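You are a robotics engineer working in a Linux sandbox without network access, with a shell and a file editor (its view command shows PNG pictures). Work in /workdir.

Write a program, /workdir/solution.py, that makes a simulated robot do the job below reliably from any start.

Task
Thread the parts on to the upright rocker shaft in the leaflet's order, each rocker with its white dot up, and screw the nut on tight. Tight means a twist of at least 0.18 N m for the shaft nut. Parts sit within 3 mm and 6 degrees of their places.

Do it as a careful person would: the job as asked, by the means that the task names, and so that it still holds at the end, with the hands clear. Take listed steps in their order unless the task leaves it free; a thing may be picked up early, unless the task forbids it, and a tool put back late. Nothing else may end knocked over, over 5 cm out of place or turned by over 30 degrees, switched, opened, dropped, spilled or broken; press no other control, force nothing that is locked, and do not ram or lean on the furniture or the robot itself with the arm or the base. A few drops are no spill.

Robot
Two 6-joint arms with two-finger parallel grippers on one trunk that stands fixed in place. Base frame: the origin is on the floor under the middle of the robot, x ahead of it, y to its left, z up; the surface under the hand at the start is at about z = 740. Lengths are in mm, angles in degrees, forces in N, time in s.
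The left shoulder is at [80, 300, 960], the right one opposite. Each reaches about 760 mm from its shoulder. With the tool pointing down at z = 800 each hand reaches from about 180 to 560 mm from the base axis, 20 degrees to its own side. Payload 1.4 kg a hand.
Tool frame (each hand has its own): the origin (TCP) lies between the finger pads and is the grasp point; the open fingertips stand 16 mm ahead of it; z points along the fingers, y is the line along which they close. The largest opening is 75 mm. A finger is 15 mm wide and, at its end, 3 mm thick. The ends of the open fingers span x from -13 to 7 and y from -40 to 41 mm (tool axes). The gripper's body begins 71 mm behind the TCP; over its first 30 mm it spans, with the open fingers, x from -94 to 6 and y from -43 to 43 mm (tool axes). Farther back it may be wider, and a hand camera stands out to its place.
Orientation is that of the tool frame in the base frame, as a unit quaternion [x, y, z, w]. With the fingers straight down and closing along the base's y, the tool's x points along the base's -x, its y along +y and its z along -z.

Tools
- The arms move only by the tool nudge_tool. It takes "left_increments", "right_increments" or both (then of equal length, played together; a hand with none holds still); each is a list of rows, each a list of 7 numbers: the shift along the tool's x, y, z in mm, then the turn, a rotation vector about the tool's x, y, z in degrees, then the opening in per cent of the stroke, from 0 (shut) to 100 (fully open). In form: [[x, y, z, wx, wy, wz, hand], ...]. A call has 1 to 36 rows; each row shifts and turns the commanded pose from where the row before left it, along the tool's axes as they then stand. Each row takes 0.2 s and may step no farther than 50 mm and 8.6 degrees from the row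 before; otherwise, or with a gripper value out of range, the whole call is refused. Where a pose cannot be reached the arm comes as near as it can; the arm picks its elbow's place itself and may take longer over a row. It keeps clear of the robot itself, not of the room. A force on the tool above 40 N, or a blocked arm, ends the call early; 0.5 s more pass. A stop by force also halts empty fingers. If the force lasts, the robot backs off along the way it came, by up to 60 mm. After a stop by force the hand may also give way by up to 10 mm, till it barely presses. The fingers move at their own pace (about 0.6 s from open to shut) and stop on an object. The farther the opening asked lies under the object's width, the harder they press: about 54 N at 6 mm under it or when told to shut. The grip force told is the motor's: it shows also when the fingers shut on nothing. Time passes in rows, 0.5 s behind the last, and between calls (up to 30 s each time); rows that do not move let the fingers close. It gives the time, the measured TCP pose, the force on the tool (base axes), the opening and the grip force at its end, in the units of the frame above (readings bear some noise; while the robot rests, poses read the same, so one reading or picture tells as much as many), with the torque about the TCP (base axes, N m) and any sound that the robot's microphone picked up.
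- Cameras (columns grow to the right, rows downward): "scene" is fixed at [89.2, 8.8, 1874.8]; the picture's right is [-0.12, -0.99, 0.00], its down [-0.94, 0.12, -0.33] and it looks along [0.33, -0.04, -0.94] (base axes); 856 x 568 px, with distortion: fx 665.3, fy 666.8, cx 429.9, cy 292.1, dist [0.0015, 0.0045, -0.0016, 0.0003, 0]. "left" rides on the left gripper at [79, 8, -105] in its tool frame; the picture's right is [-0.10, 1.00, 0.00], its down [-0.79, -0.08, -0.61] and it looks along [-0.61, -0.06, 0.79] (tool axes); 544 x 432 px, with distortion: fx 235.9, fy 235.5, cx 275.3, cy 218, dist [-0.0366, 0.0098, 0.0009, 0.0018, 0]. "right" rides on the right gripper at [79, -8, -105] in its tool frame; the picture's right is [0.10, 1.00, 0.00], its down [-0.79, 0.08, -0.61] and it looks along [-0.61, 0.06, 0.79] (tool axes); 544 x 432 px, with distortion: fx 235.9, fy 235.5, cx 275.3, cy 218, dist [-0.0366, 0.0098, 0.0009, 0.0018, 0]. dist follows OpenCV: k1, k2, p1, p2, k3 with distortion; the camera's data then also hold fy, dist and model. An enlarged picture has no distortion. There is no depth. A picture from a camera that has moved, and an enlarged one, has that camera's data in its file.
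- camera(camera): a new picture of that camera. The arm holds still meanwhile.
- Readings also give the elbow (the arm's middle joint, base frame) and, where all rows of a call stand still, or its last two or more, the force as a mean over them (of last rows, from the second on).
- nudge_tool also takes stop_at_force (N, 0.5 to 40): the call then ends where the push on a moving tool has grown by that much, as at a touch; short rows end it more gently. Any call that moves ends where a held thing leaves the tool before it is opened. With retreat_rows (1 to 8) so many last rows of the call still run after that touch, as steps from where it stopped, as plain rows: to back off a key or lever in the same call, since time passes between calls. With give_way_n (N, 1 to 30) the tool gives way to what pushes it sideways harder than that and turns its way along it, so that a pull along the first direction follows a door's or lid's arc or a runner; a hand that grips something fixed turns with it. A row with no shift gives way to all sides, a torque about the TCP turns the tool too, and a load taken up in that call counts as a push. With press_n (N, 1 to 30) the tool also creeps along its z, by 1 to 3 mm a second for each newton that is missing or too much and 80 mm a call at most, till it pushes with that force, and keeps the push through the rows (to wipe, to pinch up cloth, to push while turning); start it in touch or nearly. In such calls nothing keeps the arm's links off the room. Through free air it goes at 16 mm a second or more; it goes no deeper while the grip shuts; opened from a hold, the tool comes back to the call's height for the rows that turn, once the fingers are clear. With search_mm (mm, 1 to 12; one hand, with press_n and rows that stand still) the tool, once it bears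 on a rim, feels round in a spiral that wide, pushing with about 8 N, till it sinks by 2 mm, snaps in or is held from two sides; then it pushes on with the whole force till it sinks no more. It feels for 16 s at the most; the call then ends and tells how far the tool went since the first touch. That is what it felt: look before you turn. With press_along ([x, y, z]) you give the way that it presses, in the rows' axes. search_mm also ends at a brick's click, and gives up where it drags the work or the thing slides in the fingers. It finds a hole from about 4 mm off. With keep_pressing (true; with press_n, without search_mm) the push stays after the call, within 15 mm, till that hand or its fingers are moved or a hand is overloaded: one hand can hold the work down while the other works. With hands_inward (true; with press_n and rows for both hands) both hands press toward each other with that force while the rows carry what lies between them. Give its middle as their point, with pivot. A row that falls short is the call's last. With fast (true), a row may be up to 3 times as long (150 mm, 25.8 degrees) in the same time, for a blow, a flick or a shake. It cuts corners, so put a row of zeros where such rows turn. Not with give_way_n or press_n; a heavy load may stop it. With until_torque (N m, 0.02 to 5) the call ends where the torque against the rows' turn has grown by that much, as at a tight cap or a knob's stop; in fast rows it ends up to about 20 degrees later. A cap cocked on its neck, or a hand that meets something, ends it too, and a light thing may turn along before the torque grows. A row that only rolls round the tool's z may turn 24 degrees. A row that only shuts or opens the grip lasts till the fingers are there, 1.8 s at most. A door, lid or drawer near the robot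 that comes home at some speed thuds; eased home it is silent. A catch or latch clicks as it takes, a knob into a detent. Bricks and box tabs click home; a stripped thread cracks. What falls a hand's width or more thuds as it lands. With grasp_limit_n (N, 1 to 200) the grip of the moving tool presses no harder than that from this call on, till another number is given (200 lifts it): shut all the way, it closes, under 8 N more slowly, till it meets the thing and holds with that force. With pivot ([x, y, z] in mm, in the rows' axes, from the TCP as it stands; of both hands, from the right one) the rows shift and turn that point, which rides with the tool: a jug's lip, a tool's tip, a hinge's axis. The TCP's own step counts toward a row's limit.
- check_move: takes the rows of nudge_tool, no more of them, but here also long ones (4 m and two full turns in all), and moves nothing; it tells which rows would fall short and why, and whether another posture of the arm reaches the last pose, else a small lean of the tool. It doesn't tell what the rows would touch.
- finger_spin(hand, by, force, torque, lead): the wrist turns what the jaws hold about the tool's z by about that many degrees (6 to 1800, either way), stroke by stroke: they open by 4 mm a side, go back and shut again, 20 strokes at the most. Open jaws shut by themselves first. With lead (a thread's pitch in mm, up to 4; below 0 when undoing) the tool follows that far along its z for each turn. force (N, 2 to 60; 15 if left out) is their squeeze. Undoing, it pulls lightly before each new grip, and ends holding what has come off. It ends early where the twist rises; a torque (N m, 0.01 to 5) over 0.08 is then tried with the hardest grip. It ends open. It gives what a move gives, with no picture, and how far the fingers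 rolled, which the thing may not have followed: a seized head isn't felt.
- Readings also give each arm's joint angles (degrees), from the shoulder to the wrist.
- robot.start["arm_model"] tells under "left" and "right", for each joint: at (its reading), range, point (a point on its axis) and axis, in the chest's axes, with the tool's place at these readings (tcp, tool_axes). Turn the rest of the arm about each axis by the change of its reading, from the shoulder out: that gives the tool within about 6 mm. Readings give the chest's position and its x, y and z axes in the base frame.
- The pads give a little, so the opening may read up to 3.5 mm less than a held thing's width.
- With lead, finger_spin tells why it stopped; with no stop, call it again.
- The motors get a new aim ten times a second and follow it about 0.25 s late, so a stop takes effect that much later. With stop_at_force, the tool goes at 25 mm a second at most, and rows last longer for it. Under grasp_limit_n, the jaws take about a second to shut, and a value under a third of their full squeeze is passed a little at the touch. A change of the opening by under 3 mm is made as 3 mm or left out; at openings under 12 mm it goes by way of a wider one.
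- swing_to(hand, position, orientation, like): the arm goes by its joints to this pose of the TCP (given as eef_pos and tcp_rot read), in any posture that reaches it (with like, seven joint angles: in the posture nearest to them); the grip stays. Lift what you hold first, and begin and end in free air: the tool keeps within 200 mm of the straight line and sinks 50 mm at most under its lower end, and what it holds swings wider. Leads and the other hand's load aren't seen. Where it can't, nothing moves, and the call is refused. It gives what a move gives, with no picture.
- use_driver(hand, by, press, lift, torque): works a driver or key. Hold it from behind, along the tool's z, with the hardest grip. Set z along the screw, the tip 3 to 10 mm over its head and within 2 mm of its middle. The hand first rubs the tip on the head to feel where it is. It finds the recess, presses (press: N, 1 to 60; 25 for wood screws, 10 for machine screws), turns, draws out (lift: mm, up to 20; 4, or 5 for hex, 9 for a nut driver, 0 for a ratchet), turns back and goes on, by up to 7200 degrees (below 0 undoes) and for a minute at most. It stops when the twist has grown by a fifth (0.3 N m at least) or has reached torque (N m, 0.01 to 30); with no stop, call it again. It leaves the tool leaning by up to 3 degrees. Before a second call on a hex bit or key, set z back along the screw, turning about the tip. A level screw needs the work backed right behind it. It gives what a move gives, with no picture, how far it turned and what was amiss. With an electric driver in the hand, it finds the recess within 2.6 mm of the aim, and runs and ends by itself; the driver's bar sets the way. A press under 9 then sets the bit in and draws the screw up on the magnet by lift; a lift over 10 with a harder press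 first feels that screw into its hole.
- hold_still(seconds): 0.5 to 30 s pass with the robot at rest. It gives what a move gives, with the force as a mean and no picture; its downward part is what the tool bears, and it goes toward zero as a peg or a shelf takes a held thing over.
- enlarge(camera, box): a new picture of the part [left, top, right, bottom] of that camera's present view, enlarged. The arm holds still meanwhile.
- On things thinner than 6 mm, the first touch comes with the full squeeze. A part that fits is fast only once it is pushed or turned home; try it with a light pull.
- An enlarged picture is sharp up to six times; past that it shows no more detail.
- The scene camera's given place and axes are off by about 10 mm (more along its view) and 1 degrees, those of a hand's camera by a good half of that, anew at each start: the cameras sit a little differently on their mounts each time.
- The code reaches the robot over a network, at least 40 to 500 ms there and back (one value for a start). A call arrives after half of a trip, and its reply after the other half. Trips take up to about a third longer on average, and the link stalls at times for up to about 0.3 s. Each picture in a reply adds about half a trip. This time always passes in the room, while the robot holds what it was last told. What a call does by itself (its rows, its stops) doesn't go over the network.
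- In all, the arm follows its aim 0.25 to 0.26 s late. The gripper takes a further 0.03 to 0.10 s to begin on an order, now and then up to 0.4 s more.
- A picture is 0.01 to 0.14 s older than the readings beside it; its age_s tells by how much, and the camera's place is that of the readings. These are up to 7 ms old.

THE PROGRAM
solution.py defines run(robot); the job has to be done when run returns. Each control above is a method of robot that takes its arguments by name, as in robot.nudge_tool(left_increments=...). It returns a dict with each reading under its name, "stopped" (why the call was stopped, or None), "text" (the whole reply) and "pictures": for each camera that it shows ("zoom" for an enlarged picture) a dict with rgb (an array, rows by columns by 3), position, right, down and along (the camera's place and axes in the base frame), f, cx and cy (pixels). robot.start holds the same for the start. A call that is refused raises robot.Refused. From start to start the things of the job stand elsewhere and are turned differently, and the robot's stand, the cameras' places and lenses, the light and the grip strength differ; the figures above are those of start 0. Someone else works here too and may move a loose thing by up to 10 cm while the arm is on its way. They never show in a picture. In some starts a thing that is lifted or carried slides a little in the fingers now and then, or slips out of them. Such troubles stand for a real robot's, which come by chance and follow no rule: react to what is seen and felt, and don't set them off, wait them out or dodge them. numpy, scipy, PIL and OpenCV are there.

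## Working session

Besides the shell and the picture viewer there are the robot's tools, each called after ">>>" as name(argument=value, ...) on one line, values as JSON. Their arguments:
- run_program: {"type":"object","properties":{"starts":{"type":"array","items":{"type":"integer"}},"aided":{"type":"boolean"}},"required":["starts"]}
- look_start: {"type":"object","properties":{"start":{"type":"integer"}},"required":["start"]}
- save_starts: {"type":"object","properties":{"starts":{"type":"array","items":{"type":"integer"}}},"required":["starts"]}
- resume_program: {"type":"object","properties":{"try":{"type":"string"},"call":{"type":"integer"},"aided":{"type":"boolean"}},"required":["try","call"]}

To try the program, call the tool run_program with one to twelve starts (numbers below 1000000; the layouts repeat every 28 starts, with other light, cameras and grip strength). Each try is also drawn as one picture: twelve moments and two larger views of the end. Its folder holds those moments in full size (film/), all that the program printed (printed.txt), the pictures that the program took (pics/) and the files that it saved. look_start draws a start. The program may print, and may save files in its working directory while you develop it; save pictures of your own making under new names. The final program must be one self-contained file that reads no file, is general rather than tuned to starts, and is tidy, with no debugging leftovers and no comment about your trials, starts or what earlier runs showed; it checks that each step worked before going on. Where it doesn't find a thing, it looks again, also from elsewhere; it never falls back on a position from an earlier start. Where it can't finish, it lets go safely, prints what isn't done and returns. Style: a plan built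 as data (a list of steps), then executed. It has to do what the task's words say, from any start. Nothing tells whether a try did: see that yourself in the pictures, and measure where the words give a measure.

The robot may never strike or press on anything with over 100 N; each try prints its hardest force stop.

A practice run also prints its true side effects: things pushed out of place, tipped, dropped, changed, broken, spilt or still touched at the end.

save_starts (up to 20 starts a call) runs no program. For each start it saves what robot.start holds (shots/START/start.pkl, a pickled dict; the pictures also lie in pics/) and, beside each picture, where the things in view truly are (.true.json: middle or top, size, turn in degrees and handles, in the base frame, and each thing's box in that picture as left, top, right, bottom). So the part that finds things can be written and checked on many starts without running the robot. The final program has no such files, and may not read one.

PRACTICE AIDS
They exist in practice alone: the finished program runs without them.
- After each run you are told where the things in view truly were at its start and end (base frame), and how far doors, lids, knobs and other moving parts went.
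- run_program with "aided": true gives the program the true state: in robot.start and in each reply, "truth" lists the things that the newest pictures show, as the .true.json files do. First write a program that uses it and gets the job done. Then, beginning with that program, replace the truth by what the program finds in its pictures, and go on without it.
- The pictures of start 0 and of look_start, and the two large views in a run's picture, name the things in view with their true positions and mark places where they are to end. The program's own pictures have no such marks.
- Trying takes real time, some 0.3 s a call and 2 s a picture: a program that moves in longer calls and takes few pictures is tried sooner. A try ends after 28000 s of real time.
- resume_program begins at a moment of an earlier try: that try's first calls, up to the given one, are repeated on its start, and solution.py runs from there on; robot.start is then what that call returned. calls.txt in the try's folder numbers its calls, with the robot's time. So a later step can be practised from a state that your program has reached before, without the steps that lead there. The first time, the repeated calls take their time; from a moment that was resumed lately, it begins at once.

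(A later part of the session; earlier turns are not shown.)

View /workdir/runs/074_start525/film.png

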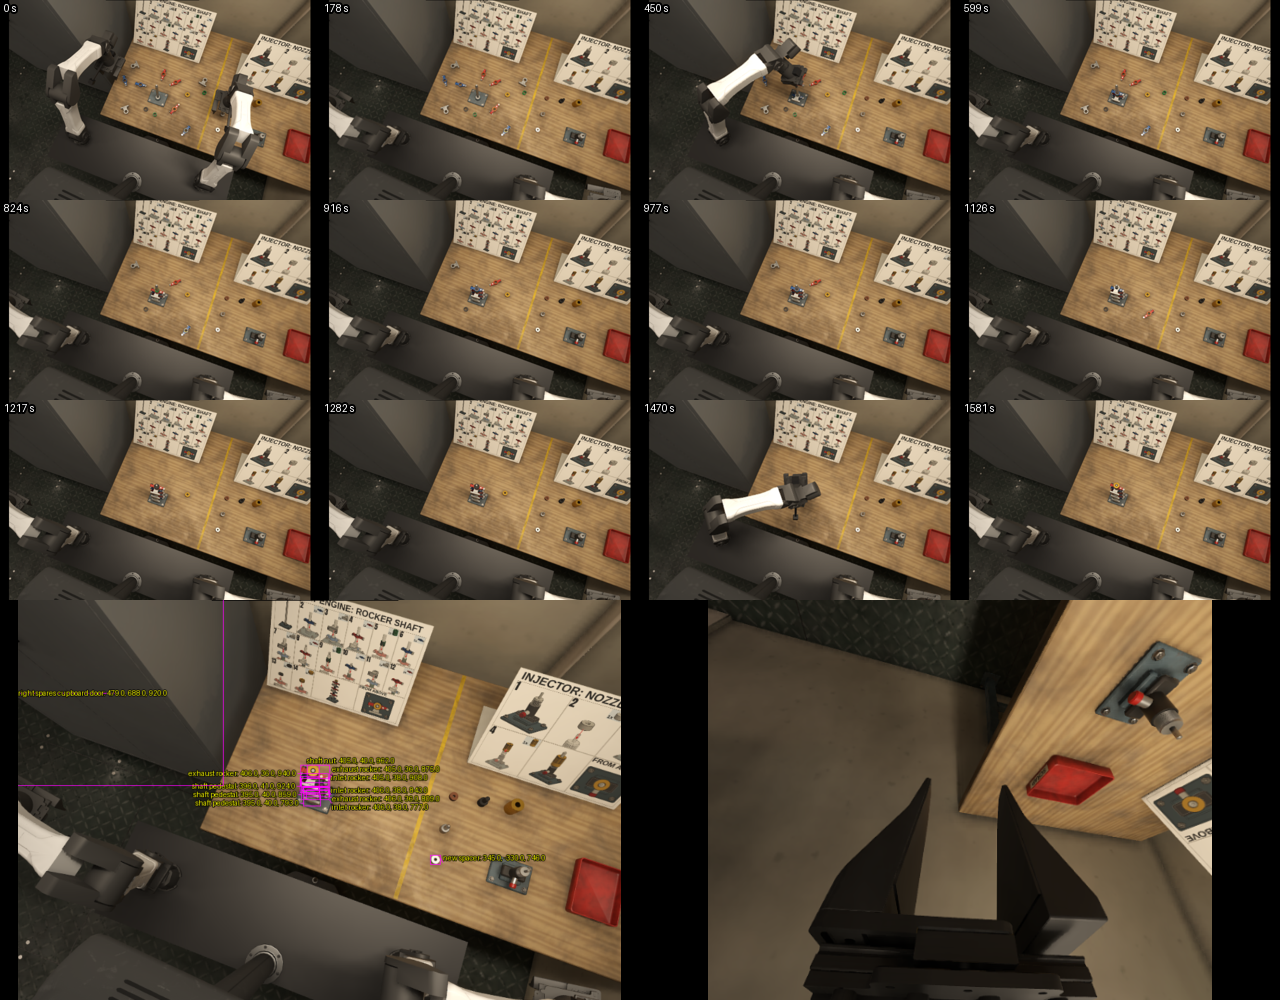

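```bash
cd /workdir && ./build.sh && cat src/a_geom.py src/b_shapes.py src/c_fit.py
```

```text
import functools
import itertools
from collections import namedtuple

import cv2
import numpy as np
from scipy import ndimage
from scipy.spatial import ConvexHull, cKDTree
from scipy.spatial.transform import Rotation

UP = np.array([0.0, 0.0, 1.0])


# ---------------------------------------------------------------- poses

def turn(vector):
    """Rotation matrix of a rotation vector in degrees."""
    return cv2.Rodrigues(np.radians(np.asarray(vector, float)))[0]


def turn_vector(matrix):
    return Rotation.from_matrix(matrix[:3, :3]).as_rotvec(degrees=True)


def pose(place=(0, 0, 0), axes=np.eye(3)):
    result = np.eye(4)
    result[:3, :3], result[:3, 3] = axes, place
    return result


def level(place, yaw=0.0):
    return pose(place, turn([0, 0, yaw]))


def inverse(frame):
    return pose(-frame[:3, :3].T @ frame[:3, 3], frame[:3, :3].T)


def carry(frame, points):
    return np.asarray(points, float) @ frame[:3, :3].T + frame[:3, 3]


def moved(frame, shift=(0, 0, 0), spin=(0, 0, 0)):
    """The frame shifted, and turned about its own origin, both in the outer axes."""
    return pose(frame[:3, 3] + shift, turn(spin) @ frame[:3, :3])


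def swung(frame, centre, spin):
    """The frame turned about a centre."""
    return pose(centre, turn(spin)) @ pose(-centre) @ frame


def difference(frame, origin):
    """The shift and turn that take the origin to the frame."""
    return np.r_[frame[:3, 3] - origin[:3, 3], turn_vector(frame @ inverse(origin))]


def spread(*deviations):
    return np.diag(np.maximum(deviations, 1e-2) ** 2)


EXACT = spread(0, 0, 0, 0, 0, 0)


def turned_spread(yaw, *deviations):
    """A spread along level axes that are turned by this yaw."""
    axes = np.kron(np.eye(2), turn(UP * yaw))
    return axes @ spread(*deviations) @ axes.T


def yaw_of(frame):
    return np.degrees(np.arctan2(frame[1, 0], frame[0, 0]))


def wrap(angle):
    return (angle + 180.0) % 360.0 - 180.0


def unit(vectors):
    return vectors / (np.linalg.norm(vectors, axis=-1, keepdims=True) + 1e-12)


def norm(vectors):
    return np.linalg.norm(vectors, axis=-1)


# ---------------------------------------------------------------- shapes

def line_points(a, b, pitch):
    count = max(1, int(round(norm(b - a) / pitch)))
    share = (np.arange(count)[:, None] + 0.5) / count
    return a + share * (b - a), np.tile(unit(b - a), (count, 1))


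def ring_points(radius, height, pitch):
    angle = np.linspace(0, 2 * np.pi, max(10, int(2 * np.pi * radius / pitch)), endpoint=False)
    c, s = np.cos(angle), np.sin(angle)
    return np.c_[radius * c, radius * s, np.full_like(c, height)], np.c_[-s, c, 0 * c]


class Turned:
    """A solid of revolution about its z; outer and inner are lists of (radius, height)."""

    def __init__(self, outer, inner=None, frame=np.eye(4), rims=None):
        self.outer = np.array(outer, float)
        self.inner = None if inner is None else np.array(inner, float)
        self.frame = frame
        self.rims = list(outer) + list(inner or []) if rims is None else rims

    def edges(self, eye, pitch):
        found = [ring_points(r, h, pitch) for r, h in self.rims]
        away, bearing = np.hypot(eye[0], eye[1]), np.arctan2(eye[1], eye[0])
        for (r0, h0), (r1, h1) in zip(self.outer, self.outer[1:]):
            cosine = (r0 + (r1 - r0) / (h1 - h0) * (eye[2] - h0)) / (away + 1e-9)
            if abs(cosine) < 1 and h1 - h0 > 1.5:
                for angle in bearing + np.arccos(cosine) * np.array([1, -1]):
                    c, s = np.cos(angle), np.sin(angle)
                    found.append(line_points(np.array([r0 * c, r0 * s, h0]), np.array([r1 * c, r1 * s, h1]), pitch))
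        return found

    def holds(self, points):
        radius, height = np.hypot(points[..., 0], points[..., 1]), points[..., 2]
        inside = (height > self.outer[0, 1] + 0.05) & (height < self.outer[-1, 1] - 0.05)
        inside &= radius < np.interp(height, self.outer[:, 1], self.outer[:, 0]) - 0.1
        if self.inner is not None:
            inside &= radius > np.interp(height, self.inner[:, 1], self.inner[:, 0]) + 0.1
        return inside


class Block:
    """The convex hull of some corners."""

    def __init__(self, corners, frame=np.eye(4), drawn=True):
        self.corners, self.frame = np.array(corners, float), frame
        hull = ConvexHull(self.corners)
        self.planes = np.unique(hull.equations.round(5), axis=0)
        self.creases = [self.corners[np.delete(hull.simplices[i], k)]
                        for i, others in enumerate(hull.neighbors) for k, j in enumerate(others)
                        if drawn and i < j and hull.equations[i, :3] @ hull.equations[j, :3] < 0.95]

    def edges(self, eye, pitch):
        return [line_points(a, b, pitch) for a, b in self.creases if norm(b - a) > 2.5]

    def holds(self, points):
        return (points @ self.planes[:, :3].T + self.planes[:, 3]).max(-1) < -0.05


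class Spot:
    """A painted circle in its xy plane."""

    def __init__(self, radius, frame):
        self.radius, self.frame = radius, frame

    def edges(self, eye, pitch):
        return [ring_points(self.radius, 0.0, pitch)]

    def holds(self, points):
        return np.zeros(points.shape[:-1], bool)


def prism(outline, low, high, **options):
    return Block([(x, y, z) for x, y in outline for z in (low, high)], **options)


def bevelled(half, bevel, frame):
    """A box with all its edges bevelled."""
    return Block([sign * (np.array(half) - bevel * (1 - np.eye(3)[axis]))
                  for sign in np.array(list(itertools.product((1, -1), repeat=3))) for axis in range(3)], frame)


def bush(radius, height, bevel, lead, rims=None):
    return Turned([(radius - bevel, 0), (radius, bevel), (radius, height - bevel), (radius - bevel, height)],
                  [(7.4 + lead, 0), (7.4, lead), (7.4, height - lead), (7.4 + lead, height)], rims=rims)


def rocker(nose):
    across = pose((-27, 0, 7), turn([-90, 0, 0]))
    return [bush(12.5, 14, 0.5, 1.0, [(12.5, 0.5), (12.5, 13.5), (7.4, 13), (7.4, 1), (8.5, 14), (9.7, 14)]),
            prism([(8, 7.7), (nose + 2.2, 5), (nose + 2.2, -2.1), (8, -7.8)], 2, 12),
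            prism([(-8, 8), (-27, 3.6), (-27, -3.6), (-8, -8)], 2, 12),
            Turned([(5.3, 0.55), (5.3, 13.45)], frame=pose((nose, -0.5, 0))),
            Spot(3.6, pose((12 + nose * 0.22, 0.4, 12.05))),
            Turned([(6.1, -5.4), (6.1, 5.4)], frame=across),
            Turned([(4.9, 5.4), (4.9, 10)], frame=across, rims=[(4.9, 10)]),
            Turned([(2.8, -12.4), (2.8, 13.3)], frame=across)]


def pedestal():
    holes = [Spot(3.35, pose((x, y, 9), turn([90, 0, 0]))) for x in (-18, 18) for y in (-23.9, -32.1)]
    return [bush(13.6, 18, 0.6, 1.0, [(13.6, 0.6), (13, 18), (13.6, 17.4), (7.4, 1), (7.4, 17), (8.4, 18)]),
            prism([(9, -10), (12, -24), (-12, -24), (-9, -10)], 0, 18),
            bevelled((24, 4, 9), 1.0, pose((0, -28, 9)))] + holes


def spring():
    return [Turned([(10.65, 0.4), (10.65, 19.5)], [(7.5, 0.4), (7.5, 19.5)])]


def collar():
    return [Turned([(12.9, 0.2), (12.9, 7.8)], [(7.5, 0.2), (7.5, 7.8)])]


def nut():
    return [Turned([(10.25, 0), (10.25, 4), (14.3, 4.05), (14.3, 12.7), (13.6, 14)], [(5.4, 0), (5.4, 13.5)],
                   rims=[(10.25, 0), (14.3, 4.05), (13.6, 14), (5.4, 13.5), (5.4, 0)])]


SEAT, SHOULDER, THREAD_START, TIP = 30.0, 213.7, 224.5, 230.7


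def plate():
    bolts = [Turned([(5.8, 10.3), (5.8, 15.7), (2.8, 15.8), (2.8, 18.5)], frame=pose((x, y, 0)),
                    rims=[(5.8, 10.3), (5.8, 15.7), (2.8, 18.5)]) for x in (-38.9, 38.9) for y in (-28.9, 28.9)]
    slab = Block([(x * (49.8 - inset), y * (39.8 - inset), z) for x in (1, -1) for y in (1, -1)
                  for inset, z in ((0, 0.5), (0, 7.5), (2.5, 10.3))])
    return [slab, Turned([(16.85, 10.3), (16.85, 23.5)]), Turned([(11.7, 23.5), (11.7, 29.6)])] + bolts


def shaft(start=SEAT):
    return [Turned([(6.92, start), (6.92, SHOULDER), (4.7, SHOULDER + 2.4), (4.7, TIP - 2.5), (3.7, TIP)],
                   rims=[(6.92, SHOULDER), (3.7, TIP)])]


def placed(shape, frame):
    """The solids of a shape as (solid, frame) pairs."""
    return [(solid, frame @ solid.frame) for solid in shape]


def outline(solids, eye, pitch, screens=()):
    """Points and tangents on those edges of the solids that can be seen from the eye."""
    points, tangents = [], []
    for solid, frame in solids:
        for p, t in solid.edges(carry(inverse(frame), eye), pitch):
            points.append(carry(frame, p))
            tangents.append(t @ frame[:3, :3].T)
    points, tangents = np.vstack(points), np.vstack(tangents)
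    steps = np.r_[0.4, 0.8, 1.4, 2.2, 3.2, np.arange(4.5, 30, 2), np.arange(32, 90, 5)]
    for solid, frame in list(solids) + list(screens):
        back = inverse(frame)
        start = carry(back, points)
        way = unit(carry(back, eye) - start)
        seen = ~solid.holds(start[:, None] + steps[:, None] * way[:, None]).any(1)
        points, tangents = points[seen], tangents[seen]
    return points, tangents


# ---------------------------------------------------------------- fitting shapes to pictures

Fit = namedtuple("Fit", "frame quality doubt")     # quality: the share of the outline that lies on edges


class Picture:
    """A picture without distortion, and the pose of its camera."""

    def __init__(self, shot, frame=None):
        self.rgb = np.ascontiguousarray(shot["rgb"])
        self.f, self.middle = shot["f"], np.array([shot["cx"], shot["cy"]], float)
        if shot.get("dist") is not None:
            given = np.array([[self.f, 0, shot["cx"]], [0, shot.get("fy", self.f), shot["cy"]], [0, 0, 1]])
            square = given.copy()
            square[1, 1] = self.f
            maps = cv2.initUndistortRectifyMap(given, np.array(shot["dist"], float), None, square,
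                                               self.rgb.shape[1::-1], cv2.CV_32FC1)
            self.rgb = cv2.remap(self.rgb, *maps, cv2.INTER_CUBIC, borderMode=cv2.BORDER_REPLICATE)
        self.frame = camera_pose(shot) if frame is None else frame
        self.size = np.array(self.rgb.shape[1::-1])
        self.hidden = np.zeros(self.rgb.shape[:2], np.uint8)
        self._slopes = {}

    def project(self, points):
        local = carry(inverse(self.frame), points)
        return self.f * local[..., :2] / np.maximum(local[..., 2:], 1.0) + self.middle

    def shows(self, pixels, border=2):
        cells = np.clip(pixels, 0, self.size - 1).astype(int)
        inside = ((pixels >= border) & (pixels <= self.size - 1 - border)).all(-1)
        return inside & (self.hidden[cells[..., 1], cells[..., 0]] == 0)

    def hide(self, corners):
        """Leaves out what lies behind the convex hull of these corners."""
        pixels = np.clip(self.project(corners), -20000, 20000).astype(np.int32)
        cv2.fillConvexPoly(self.hidden, cv2.convexHull(pixels), 1)

    def scale(self, point):
        """Pixels to the millimetre at a point."""
        return self.f / max(carry(inverse(self.frame), point)[2], 20.0)

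    def normals(self, points, tangents):
        pixels = self.project(points)
        along = unit(self.project(points + 0.1 * tangents) - pixels)
        return pixels, np.c_[-along[:, 1], along[:, 0]]

    def slopes(self, blur, shrink=1):
        """The colour structure tensor (xx, xy, yy), relative to the local brightness."""
        if (blur, shrink) not in self._slopes:
            image = cv2.GaussianBlur(self.rgb.astype(np.float32), (0, 0), blur * shrink)[::shrink, ::shrink]
            light = cv2.GaussianBlur(image.mean(2), (0, 0), 6)[..., None] + 15
            gx, gy = (cv2.Scharr(image, -1, dx, 1 - dx) / (32 * light) for dx in (1, 0))
            self._slopes[blur, shrink] = np.dstack([(gx * gx).sum(2), (gx * gy).sum(2), (gy * gy).sum(2)])
        return self._slopes[blur, shrink]

    def grain(self, blur, shrink=1):
        """Edge directions as doubled angles, of length one where an edge is distinct."""
        xx, xy, yy = self.slopes(blur, shrink).transpose(2, 0, 1)
        floor = 3 * np.median(xx + yy) + 0.012 ** 2
        return np.dstack([xx - yy, 2 * xy]) / (xx + yy + floor)[..., None]


def camera_pose(shot):
    axes = np.array([shot["right"], shot["down"], shot["along"]], float).T
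    return pose(shot["position"], Rotation.from_matrix(axes).as_matrix())


def sample(image, pixels):
    flat = pixels.reshape(-1, 1, 2).astype(np.float32)
    parts = [cv2.remap(image, flat[i:i + 30000], None, cv2.INTER_LINEAR) for i in range(0, len(flat), 30000)]
    return np.concatenate(parts).reshape(pixels.shape[:-1] + image.shape[2:])


def doubled(normals):
    return np.c_[normals[:, 0] ** 2 - normals[:, 1] ** 2, 2 * normals[:, 0] * normals[:, 1]].astype(np.float32)


def search(picture, solids, guesses, reach, screens=(), detail=2.0, pitch=1.5, keep=1):
    """Slides each guessed pose up to reach mm across the picture; gives the best (score, pose) pairs."""
    eye = picture.frame[:3, 3]
    scale = picture.scale(guesses[0][:3, 3])
    shrink = max(1, int(round(scale / detail)))
    span = int(np.ceil(reach * scale / shrink))
    field = picture.grain(0.8, shrink) * (picture.hidden[::shrink, ::shrink, None] == 0)
    field = np.pad(field, ((2 * span + 1,) * 2,) * 2 + ((0, 0),))
    limit = np.array(field.shape[1::-1]) - 2 * span - 1
    results, known = [], {}
    for guess in guesses:
        key = tuple((carry(inverse(guess), eye) / norm(eye - guess[:3, 3]) * 6).round())
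        if key not in known:
            known[key] = outline(solids, carry(inverse(guess), eye), pitch,
                                 [(s, inverse(guess) @ f) for s, f in screens])
        points, tangents = known[key]
        pixels, normals = picture.normals(carry(guess, points), tangents @ guess[:3, :3].T)
        corners = np.round(pixels / shrink).astype(int) + span + 1
        usable = ((corners >= 0) & (corners <= limit)).all(1)
        total = np.zeros((2 * span + 1,) * 2, np.float32)
        for (u, v), weight in zip(corners[usable], doubled(normals)[usable]):
            total += field[v:v + 2 * span + 1, u:u + 2 * span + 1] @ weight
        v, u = np.unravel_index(total.argmax(), total.shape)
        shift = np.array([u - span, v - span, 0]) * shrink / picture.scale(guess[:3, 3])
        count = max(picture.shows(pixels).sum(), 0.5 * len(points), 1)
        results.append((total.max() / count, moved(guess, picture.frame[:3, :3] @ shift)))
    return sorted(results, key=lambda result: -result[0])[:keep]


def nearest_edges(picture, pixels, normals, reach):
    """For each pixel the offset along its normal to the likeliest edge, and how distinct that is."""
    offsets = np.arange(-reach - 0.5, reach + 0.6, 0.5)
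    tensor = sample(picture.slopes(0.8), pixels[:, None] + offsets[:, None] * normals[:, None])
    nx, ny = normals[:, :1], normals[:, 1:]
    across = np.maximum(tensor[..., 0] * nx * nx + 2 * tensor[..., 1] * nx * ny + tensor[..., 2] * ny * ny, 0)
    whole = tensor[..., 0] + tensor[..., 2]
    strength = np.sqrt(across)
    distinct = np.clip(2 * across - whole, 0, None) / (whole + 0.03 ** 2)
    peak = (strength[:, 1:-1] >= strength[:, :-2]) & (strength[:, 1:-1] > strength[:, 2:])
    merit = peak * distinct[:, 1:-1] * strength[:, 1:-1] ** 0.3 * np.exp(-(offsets[1:-1] / reach) ** 2 * 1.5)
    best, rows = merit.argmax(1) + 1, np.arange(len(pixels))
    window = np.clip(best[:, None] + np.arange(-2, 3), 0, len(offsets) - 1)
    mass = np.clip(strength[rows[:, None], window] - 0.6 * strength[rows, best, None], 0, None) + 1e-9
    return (mass * offsets[window]).sum(1) / mass.sum(1), distinct[rows, best] * (merit.max(1) > 0)


def least_doubt(picture, frame):
    """What one picture leaves open however sharp it is; that is most along the line of sight."""
    sight = 0.008 * np.r_[frame[:3, 3] - picture.frame[:3, 3], 0, 0, 0]
    return spread(0.25, 0.25, 0.25, 0.3, 0.3, 0.3) + np.outer(sight, sight)


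def refine(pictures, solids, start, doubt, screens=(), prior=None, pitch=1.0, reaches=(5, 4, 3, 2.5, 2, 2, 2)):
    """Draws a pose on to the edges in the pictures; doubt is the prior's covariance (3 shifts, 3 turns)."""
    frame, prior = start, start if prior is None else prior
    stiffness = np.linalg.inv(doubt)
    for number, reach in enumerate(reaches):
        if number in (0, 3):
            seen = [outline(solids, carry(inverse(frame), p.frame[:3, 3]), pitch,
                            [(s, inverse(frame) @ f) for s, f in screens]) for p in pictures]
        matrix = stiffness.copy()
        pull = stiffness @ difference(prior, frame)
        hits = count = 0
        for picture, (points, tangents) in zip(pictures, seen):
            points = carry(frame, points)
            pixels, normals = picture.normals(points, tangents @ frame[:3, :3].T)
            inside = picture.shows(pixels, reach + 1)
            if not inside.any():
                continue
            points, pixels, normals = points[inside], pixels[inside], normals[inside]
            offset, distinct = nearest_edges(picture, pixels, normals, reach)
            local = carry(inverse(picture.frame), points)
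            rate = np.c_[normals, -(normals * local[:, :2]).sum(1) / local[:, 2]] * picture.f / local[:, 2:]
            rate = rate @ picture.frame[:3, :3].T
            rate = np.c_[rate, np.radians(np.cross(points - frame[:3, 3], rate))]
            weight = distinct / (1 + (offset / (0.4 * reach)) ** 2) / 2.0 ** 2
            known = (rate.T * weight) @ rate
            soften = np.linalg.inv(np.eye(6) + known @ least_doubt(picture, frame))
            matrix += soften @ known
            pull += soften @ (rate.T * weight) @ offset
            hits += (np.minimum(2 * distinct, 1) * (np.abs(offset) < 1.3)).sum()
            count += len(offset)
        step = np.linalg.solve(matrix, pull)
        frame = moved(frame, step[:3], step[3:])
    return Fit(frame, hits / max(count, 30), np.linalg.inv(matrix))


def surprise(frame, expected, doubt):
    change = difference(frame, expected)
    return change @ np.linalg.solve(doubt, change)


def locate(picture, solids, prior, doubt, screens=(), tries=24, pitch=1.0):
    """The best fit of a thing that is expected near the prior pose."""
    draws = np.random.default_rng(0).multivariate_normal(np.zeros(6), doubt, tries)
    draws[0] = 0
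    view = unit(prior[:3, 3] - picture.frame[:3, 3])
    guesses = [moved(prior, view * (draw[:3] @ view), draw[3:]) for draw in draws]
    reach = 2 + 3 * np.sqrt(np.linalg.eigvalsh(doubt[:3, :3]).max())
    starts = [frame for _, frame in search(picture, solids, guesses, reach, screens, pitch=1.5 * pitch, keep=3)]
    return max((refine([picture], solids, start, doubt, screens, prior, pitch) for start in [prior, *starts]),
               key=lambda fit: fit.quality - 0.008 * min(surprise(fit.frame, prior, doubt), 12))
```

```bash
cd /workdir && cat src/d_reach.py src/e_room.py src/g_chart.py
```

```text
# ---------------------------------------------------------------- reach

SIDES = {"left": 1, "right": -1}
UPPER_ARM, FOREARM, WRIST_DROP = 264.0, 252.3, 74.0
WRIST = np.array([-43.9, 0.0, -166.2])
PAD = np.array([1.2, 0.0, 12.0])
JOINT_LOW = np.array([-140, -80, 32, -82, 12, -112])
JOINT_HIGH = np.array([140, 110, 165, 82, 168, 112])


def foot_of(side):
    """Where an arm's first axis meets the height of the shoulders."""
    return np.array([60.0, 300.0 * side, 960.0])


def hand_pose(place, heading, lean):
    """Poses of a hand whose fingers point down and, by the lean, out along the heading."""
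    place = np.asarray(place, float)
    heading, lean, _ = np.broadcast_arrays(np.radians(heading), np.radians(lean), place[..., 0])
    ahead = np.stack([np.cos(heading), np.sin(heading), 0 * heading], -1)
    c, s = np.cos(lean)[..., None], np.sin(lean)[..., None]
    result = np.tile(np.eye(4), heading.shape + (1, 1))
    result[..., :3, 0], result[..., :3, 1] = -c * ahead - s * UP, np.cross(UP, ahead)
    result[..., :3, 2], result[..., :3, 3] = s * ahead - c * UP, place
    return result


def grip_pose(point, heading, lean):
    """Poses of a hand that has a point between the ends of its fingers."""
    poses = hand_pose(point, heading, lean)
    poses[..., :3, 3] -= poses[..., :3, :3] @ PAD
    return poses


def posture(side, poses):
    """For tool poses: the six joint angles, and a point on and the direction of each joint's axis."""
    x, z = poses[..., :3, 0], poses[..., :3, 2]
    foot = foot_of(side) + 0 * z
    wrist = poses[..., :3, 3] + poses[..., :3, :3] @ WRIST
    out = unit((wrist - foot) * [1, 1, 0])
    across = np.cross(UP, out)
    tilt_axis = unit(np.cross(z, across))
    knuckle, shoulder = wrist + WRIST_DROP * np.cross(tilt_axis, across), foot + 20 * out

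    def dot(a, b):
        return (a * b).sum(-1)

    def slope(vector):
        return np.arctan2(vector[..., 2], dot(vector, out))

    span = norm(knuckle - shoulder)
    upper, lower = (np.arccos(np.clip((a * a + span ** 2 - b * b) / (2 * a * span), -1, 1))
                    for a, b in ((UPPER_ARM, FOREARM), (FOREARM, UPPER_ARM)))
    rise, fall = slope(knuckle - shoulder) + upper, slope(knuckle - shoulder) - lower
    elbow = shoulder + UPPER_ARM * (np.cos(rise)[..., None] * out + np.sin(rise)[..., None] * UP)
    angles = np.degrees(np.stack([-side * np.arctan2(out[..., 1], out[..., 0]), -rise, rise - fall,
                                  fall - slope(tilt_axis), side * np.arcsin(dot(z, across)),
                                  side * np.arctan2(dot(x, np.cross(z, tilt_axis)), -dot(x, tilt_axis))], -1))
    return (angles + [0, 90, 13.75, 76.2, 90, 0], np.stack([foot, shoulder, elbow, knuckle, wrist, wrist], -2),
            np.stack([UP + 0 * z, across, across, across, tilt_axis, z], -2))


def freedom(angles):
    """Degrees left to the nearest end of a joint's working range."""
    return np.minimum(angles - JOINT_LOW, JOINT_HIGH - angles).min(-1)


# ---------------------------------------------------------------- keeping clear

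TABLE, LINK_RADIUS, WRIST_MOTOR = 740.0, 48.0, 60.0
FINGER_EDGE = np.array([[5.6, 25.7, -56], [5.2, 7.6, -11.7], [5.2, 2.6, 16], [4.5, 0.1, 15.5], [-5.7, 0, 15.6],
                        [-18.6, 0.1, 1.3], [-48.6, 2.1, -32.1]])


def box(low, high):
    return Block(list(itertools.product(*zip(low, high))), drawn=False)


@functools.lru_cache(None)
def fingers(opening):
    tip = [(5.2, 0, 16), (5.2, 2.6, 16), (-5.7, 0, 16), (-5.7, 2.6, 16)]
    waist = [(x, y, -11.7) for x in (5.2, -30.5) for y in (0, 7.6)]
    root = [(x, y, -58) for x in (5.6, -90) for y in (0, 25.7)]
    return [Block((np.array(corners) + [0, opening / 2, 0]) * [1, sign, 1], drawn=False)
            for sign in (1, -1) for corners in (tip + waist, waist + root)]


PALM = box((-94, -43, -101), (6, 43, -58))
CAMERA, LENS = box((6, -22, -120), (93, 22, -90)), np.array([79.0, 0.0, -105.0])
HAND_BODY = [PALM, CAMERA, box((-78, -34, -200), (-10, 34, -100))]
TRUNK = box((-300, -460, 0), (172, 460, 885))


def gap_to(block, points):
    return (points @ block.planes[:, :3].T + block.planes[:, 3]).max(-1)


def body_gap(side, poses):
    """For each pose of a hand its gap to the trunk, and that of its camera to its own shoulder and upper arm."""
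    corners = np.vstack([hull.corners for hull in (CAMERA, PALM, *fingers(48))])
    corners = np.einsum("nij,mj->nmi", poses[:, :3, :3], corners) + poses[:, None, :3, 3]
    shoulder, elbow = np.split(posture(side, poses)[1][:, 1:3], 2, 1)
    upper_arm = shoulder + np.linspace(0, 1, 9)[:, None] * (elbow - shoulder)
    lens = poses[:, :3, 3] + poses[:, :3, :3] @ LENS
    return np.minimum(gap_to(TRUNK, corners).min(1), norm(upper_arm - lens[:, None]).min(1) - 95)


def arm_hulls(side, frame):
    """Sets of corners whose convex hulls cover an arm that has its hand in this pose."""
    _, (foot, shoulder, elbow, knuckle, wrist, _), axes = posture(side, frame)
    crook = elbow + 60 * np.cross(unit(knuckle - elbow), axes[2])
    links = [(foot - 70 * UP, shoulder), (shoulder, elbow), (elbow, crook, knuckle),
             (knuckle, wrist + WRIST_MOTOR * axes[4], wrist)]
    ball = LINK_RADIUS * unit(np.array(list(itertools.product((-1, 0, 1), repeat=3))))
    return ([np.vstack([joint + ball for joint in link]) for link in links]
            + [carry(frame, hull.corners) for hull in HAND_BODY + fingers(75)])


class Room:
    """What the hands keep clear of: the bench top, balls (x, y, z, radius) and blocks."""

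    def __init__(self, balls, blocks, top):
        self.balls, self.blocks, self.top = np.vstack(balls), blocks, top
        self.tree = cKDTree(self.balls[:, :3])

    def inland(self, poses):
        """How far from the edge of the bench these poses are."""
        return self.top[cell_of(poses[..., :3, 3])]

    def gap(self, balls):
        return (norm(balls[:, None, :3] - self.balls[:, :3]) - balls[:, 3:] - self.balls[:, 3]).min()

    def clearance(self, side, poses, opening, load=()):
        """For each pose of the hand the least gap between the arm, with its load, and the room."""
        _, joints, axes = posture(side, poses)
        elbow, knuckle, wrist = np.split(joints[:, 2:5], 3, 1)
        motor = wrist + WRIST_MOTOR * axes[:, 4:5]
        forearm = elbow + np.linspace(0, 1, 7)[:, None] * (knuckle - elbow)
        links = np.concatenate([forearm, wrist, motor, (knuckle + motor) / 2], 1)
        distance, nearest = self.tree.query(links)
        gaps = [(distance - self.balls[nearest, 3]).min(1) - LINK_RADIUS]
        gaps += [gap_to(block, links).min(1) - LINK_RADIUS for block in self.blocks]
        middles = poses[:, :3, 3] - 75 * poses[:, :3, 2]
        pairs = cKDTree(middles).sparse_distance_matrix(self.tree, 165, output_type="ndarray")
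        which, balls = pairs["i"], self.balls[pairs["j"]]
        local = np.einsum("ni,nij->nj", balls[:, :3] - poses[which, :3, 3], poses[which, :3, :3])
        for hulls, allowance in ((fingers(round(opening)), 14), (HAND_BODY + list(load), 0)):
            for hull in hulls:
                corners = np.einsum("nij,mj->nmi", poses[:, :3, :3], hull.corners) + poses[:, None, :3, 3]
                gaps += [gap_to(block, corners).min(1) for block in self.blocks]
                gaps.append(corners[..., 2].min(1) - TABLE + allowance)
                np.minimum.at(gaps[0], which, gap_to(hull, local) - balls[:, 3])
        return np.min(gaps, 0)


def to_polar(side, frame):
    """A pose as distance, bearing and height from the arm's foot, and heading, lean and roll from that bearing."""
    x, y, z = frame[:3, 3] - foot_of(side)
    bearing = np.degrees(np.arctan2(y, x))
    heading, pitch, roll = Rotation.from_matrix(frame[:3, :3] * [-1, 1, -1]).as_euler("ZYX", degrees=True)
    return np.array([np.hypot(x, y), bearing, z, wrap(heading - bearing), -pitch, roll])


def from_polar(side, values):
    distance, bearing, z, heading, lean, roll = np.atleast_2d(values).T
    result = np.tile(np.eye(4), (len(z), 1, 1))
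    result[:, :3, 3] = foot_of(side) + np.c_[distance * np.cos(np.radians(bearing)),
                                             distance * np.sin(np.radians(bearing)), z]
    axes = Rotation.from_euler("ZYX", np.c_[heading + bearing, -lean, roll], degrees=True).as_matrix()
    result[:, :3, :3] = axes * [-1, 1, -1]
    return result


def sweep(stops, pitch):
    """Polar stops along a way through these, so close that no part of the hand goes much over pitch mm."""
    values = [np.array(stops[:1])]
    for a, b in zip(stops, stops[1:]):
        length = norm((b - a) * [1, np.radians(max(a[0], b[0])), 1, 3.5, 3.5, 3.5])
        values.append(np.linspace(a, b, int(length / pitch) + 2)[1:])
    return np.vstack(values)


def find_way(ends, free, rng):
    """Polar stops from one end to the other along which all is free, or None. Ways grow from both until they meet."""

    def extend(ways, aim):
        way = ways[norm(([way[-1] for way in ways] - aim) * [1, 7, 1, 2, 2, 2]).argmin()]
        stops = sweep([way[-1], aim], 10.0)
        clear = np.r_[free(stops), False].argmin()
        if clear > 3 or clear == len(stops):
            ways.append(way + [aim if clear == len(stops) else stops[clear * 2 // 3]])
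        return clear == len(stops)

    outward, homeward = [[ends[0]]], [[ends[1]]]
    for ours, theirs in [(outward, homeward), (homeward, outward)] * 100:
        if extend(theirs, ours[-1][-1]):
            return outward[-1] + homeward[-1][-2::-1]
        scatter = rng.normal([-0.4, 0, 0.8, 0, 0, 0], 1, (30, 6)) * [90, 14, 80, 25, 12, 0]
        aims = theirs[rng.integers(len(theirs))][-1] + scatter * rng.uniform(0.3, 1.2)
        extend(theirs, aims[free(aims).argmax()])
    return None


def shortened(way, free, rng):
    for _ in range(30 if len(way) > 2 else 0):
        first, last = np.sort(rng.choice(len(way) - 1, 2, replace=False))
        link = [way[leg] + share * (way[leg + 1] - way[leg]) for leg, share in zip((first, last), rng.random(2))]
        if last - first > 1 and free(sweep([way[first], way[last]], 10.0)).all():
            way = way[:first + 1] + way[last:]
        elif free(sweep(link, 10.0)).all():
            way = way[:first + 1] + link + way[last + 1:]
    return way


# ---------------------------------------------------------------- the bench from above

CELL = 2.0
CELLS = np.stack(np.broadcast_arrays(*np.mgrid[60:960:CELL, -900:560:CELL], TABLE + 8), -1)


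def cell_of(points):
    cells = np.round((np.asarray(points)[..., :2] - CELLS[0, 0, :2]) / CELL).astype(int)
    return tuple(np.moveaxis(np.clip(cells, 0, np.array(CELLS.shape[:2]) - 1), -1, 0))


def tones(rgb):
    """Redness, yellowness and brightness, on scales where wood varies by less than one."""
    red, green, blue = np.moveaxis(np.log(rgb.astype(np.float32) + 10), -1, 0)
    return np.stack([(red - green) / 0.095, (green - blue) / 0.13, (red + green + blue) / 1.5], -1)


def largest(mask):
    labels, _ = ndimage.label(mask)
    return labels == np.bincount(labels[mask], minlength=2).argmax()


def depth(mask):
    return ndimage.distance_transform_edt(mask) * CELL


def filled(cells):
    """A mask of the convex hull of some cells."""
    hull = cv2.convexHull(np.stack(cells[::-1], -1).astype(np.int32))
    return cv2.fillConvexPoly(np.zeros(CELLS.shape[:2], np.uint8), hull, 1) > 0


def thinned(points, gap):
    kept = []
    while len(points):
        kept.append(points[0])
        points = points[norm(points - points[0]) > gap]
    return np.array(kept).reshape(-1, 3)


class Chart:
    """Where a picture shows bare wood, and where something lies on it."""

    def __init__(self, picture):
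        pixels = picture.project(CELLS)
        self.seen = picture.shows(pixels)
        colour = tones(sample(cv2.GaussianBlur(picture.rgb, (0, 0), 0.5), pixels))
        middle = self.seen & (norm((CELLS[..., :2] - [450, -150]) / [200, 350]) < 1)
        warm = colour[middle & (colour[..., 1] > np.percentile(colour[middle][:, 1], 50))]
        wood = largest(self.seen & (norm((colour - np.median(warm, 0)) * [1, 1, 0.7]) < 1.3))
        for _ in range(3):
            weight = cv2.GaussianBlur(wood.astype(np.float32), (0, 0), 10)
            usual = cv2.GaussianBlur(colour * wood[..., None], (0, 0), 10) / (weight[..., None] + 1e-6)
            wood = self.seen & (weight > 0.02) & (norm(colour - usual) < 1)
            wood &= largest(ndimage.binary_dilation(wood, iterations=5))
        labels, _ = ndimage.label(ndimage.binary_opening(wood, iterations=2))
        self.wood = (labels > 0) & (np.bincount(labels.ravel())[labels] * CELL ** 2 > 450)
        self.top = depth(filled(np.nonzero(self.wood)))     # how far each cell is from the edge
        self.known = np.zeros_like(self.wood)
        self.eye = picture.frame[:3, 3]

    def under(self, points):
        """The cells that these points hide."""
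        sight = points - self.eye
        return cell_of(self.eye + sight * (CELLS[0, 0, 2] - self.eye[2]) / np.minimum(sight[..., 2:], -1))

    def account_for(self, corners):
        """Leaves what lies behind the convex hull of these corners out of the lumps and walls."""
        self.known |= filled(self.under(corners))

    def lumps(self, least, most):
        """(place, half width) of the things on the wood whose half width lies in this range; lines don't count."""
        girths = cv2.GaussianBlur(depth(~(self.wood | self.known)), (0, 0), 1)
        peaks = (girths == ndimage.maximum_filter(girths, 11)) & self.seen & (girths >= least) & (girths <= most)
        found = []
        for place, girth in sorted(zip(CELLS[peaks] - 8 * UP, girths[peaks]), key=lambda lump: -lump[1]):
            ring = girths[cell_of(place + ring_points(16 + girth, 0, (16 + girth) * np.pi / 18.1)[0])]
            if np.minimum(ring[:18], ring[18:]).max() < girth - 1.8 and all(norm(place - p) > 15 for p, _ in found):
                found.append((place, girth))
        return found

    def bears_out(self, part):
        """Whether something shows where this part is thought to lie, with wood round it."""
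        around = cell_of(part.frame[:3, 3] + ring_points(55, 0, 10)[0])
        return (self.seen & ~self.wood)[self.under(part.balls[:, :3])].mean() > 0.5 and self.wood[around].mean() > 0.25

    def walls(self):
        """Places along the borders of the large things that stand on the bench."""
        inward = depth(depth(~(self.wood | self.known)) < 24)
        return thinned(CELLS[self.seen & (self.top > 25) & (inward > 13) & (inward < 16)], 20) - 8 * UP

    def clearings(self):
        """Places with bare wood all round, the widest first."""
        width = depth(self.wood)
        wide = width > 46
        return thinned(CELLS[wide][np.argsort(-width[wide])], 55) - 8 * UP
```

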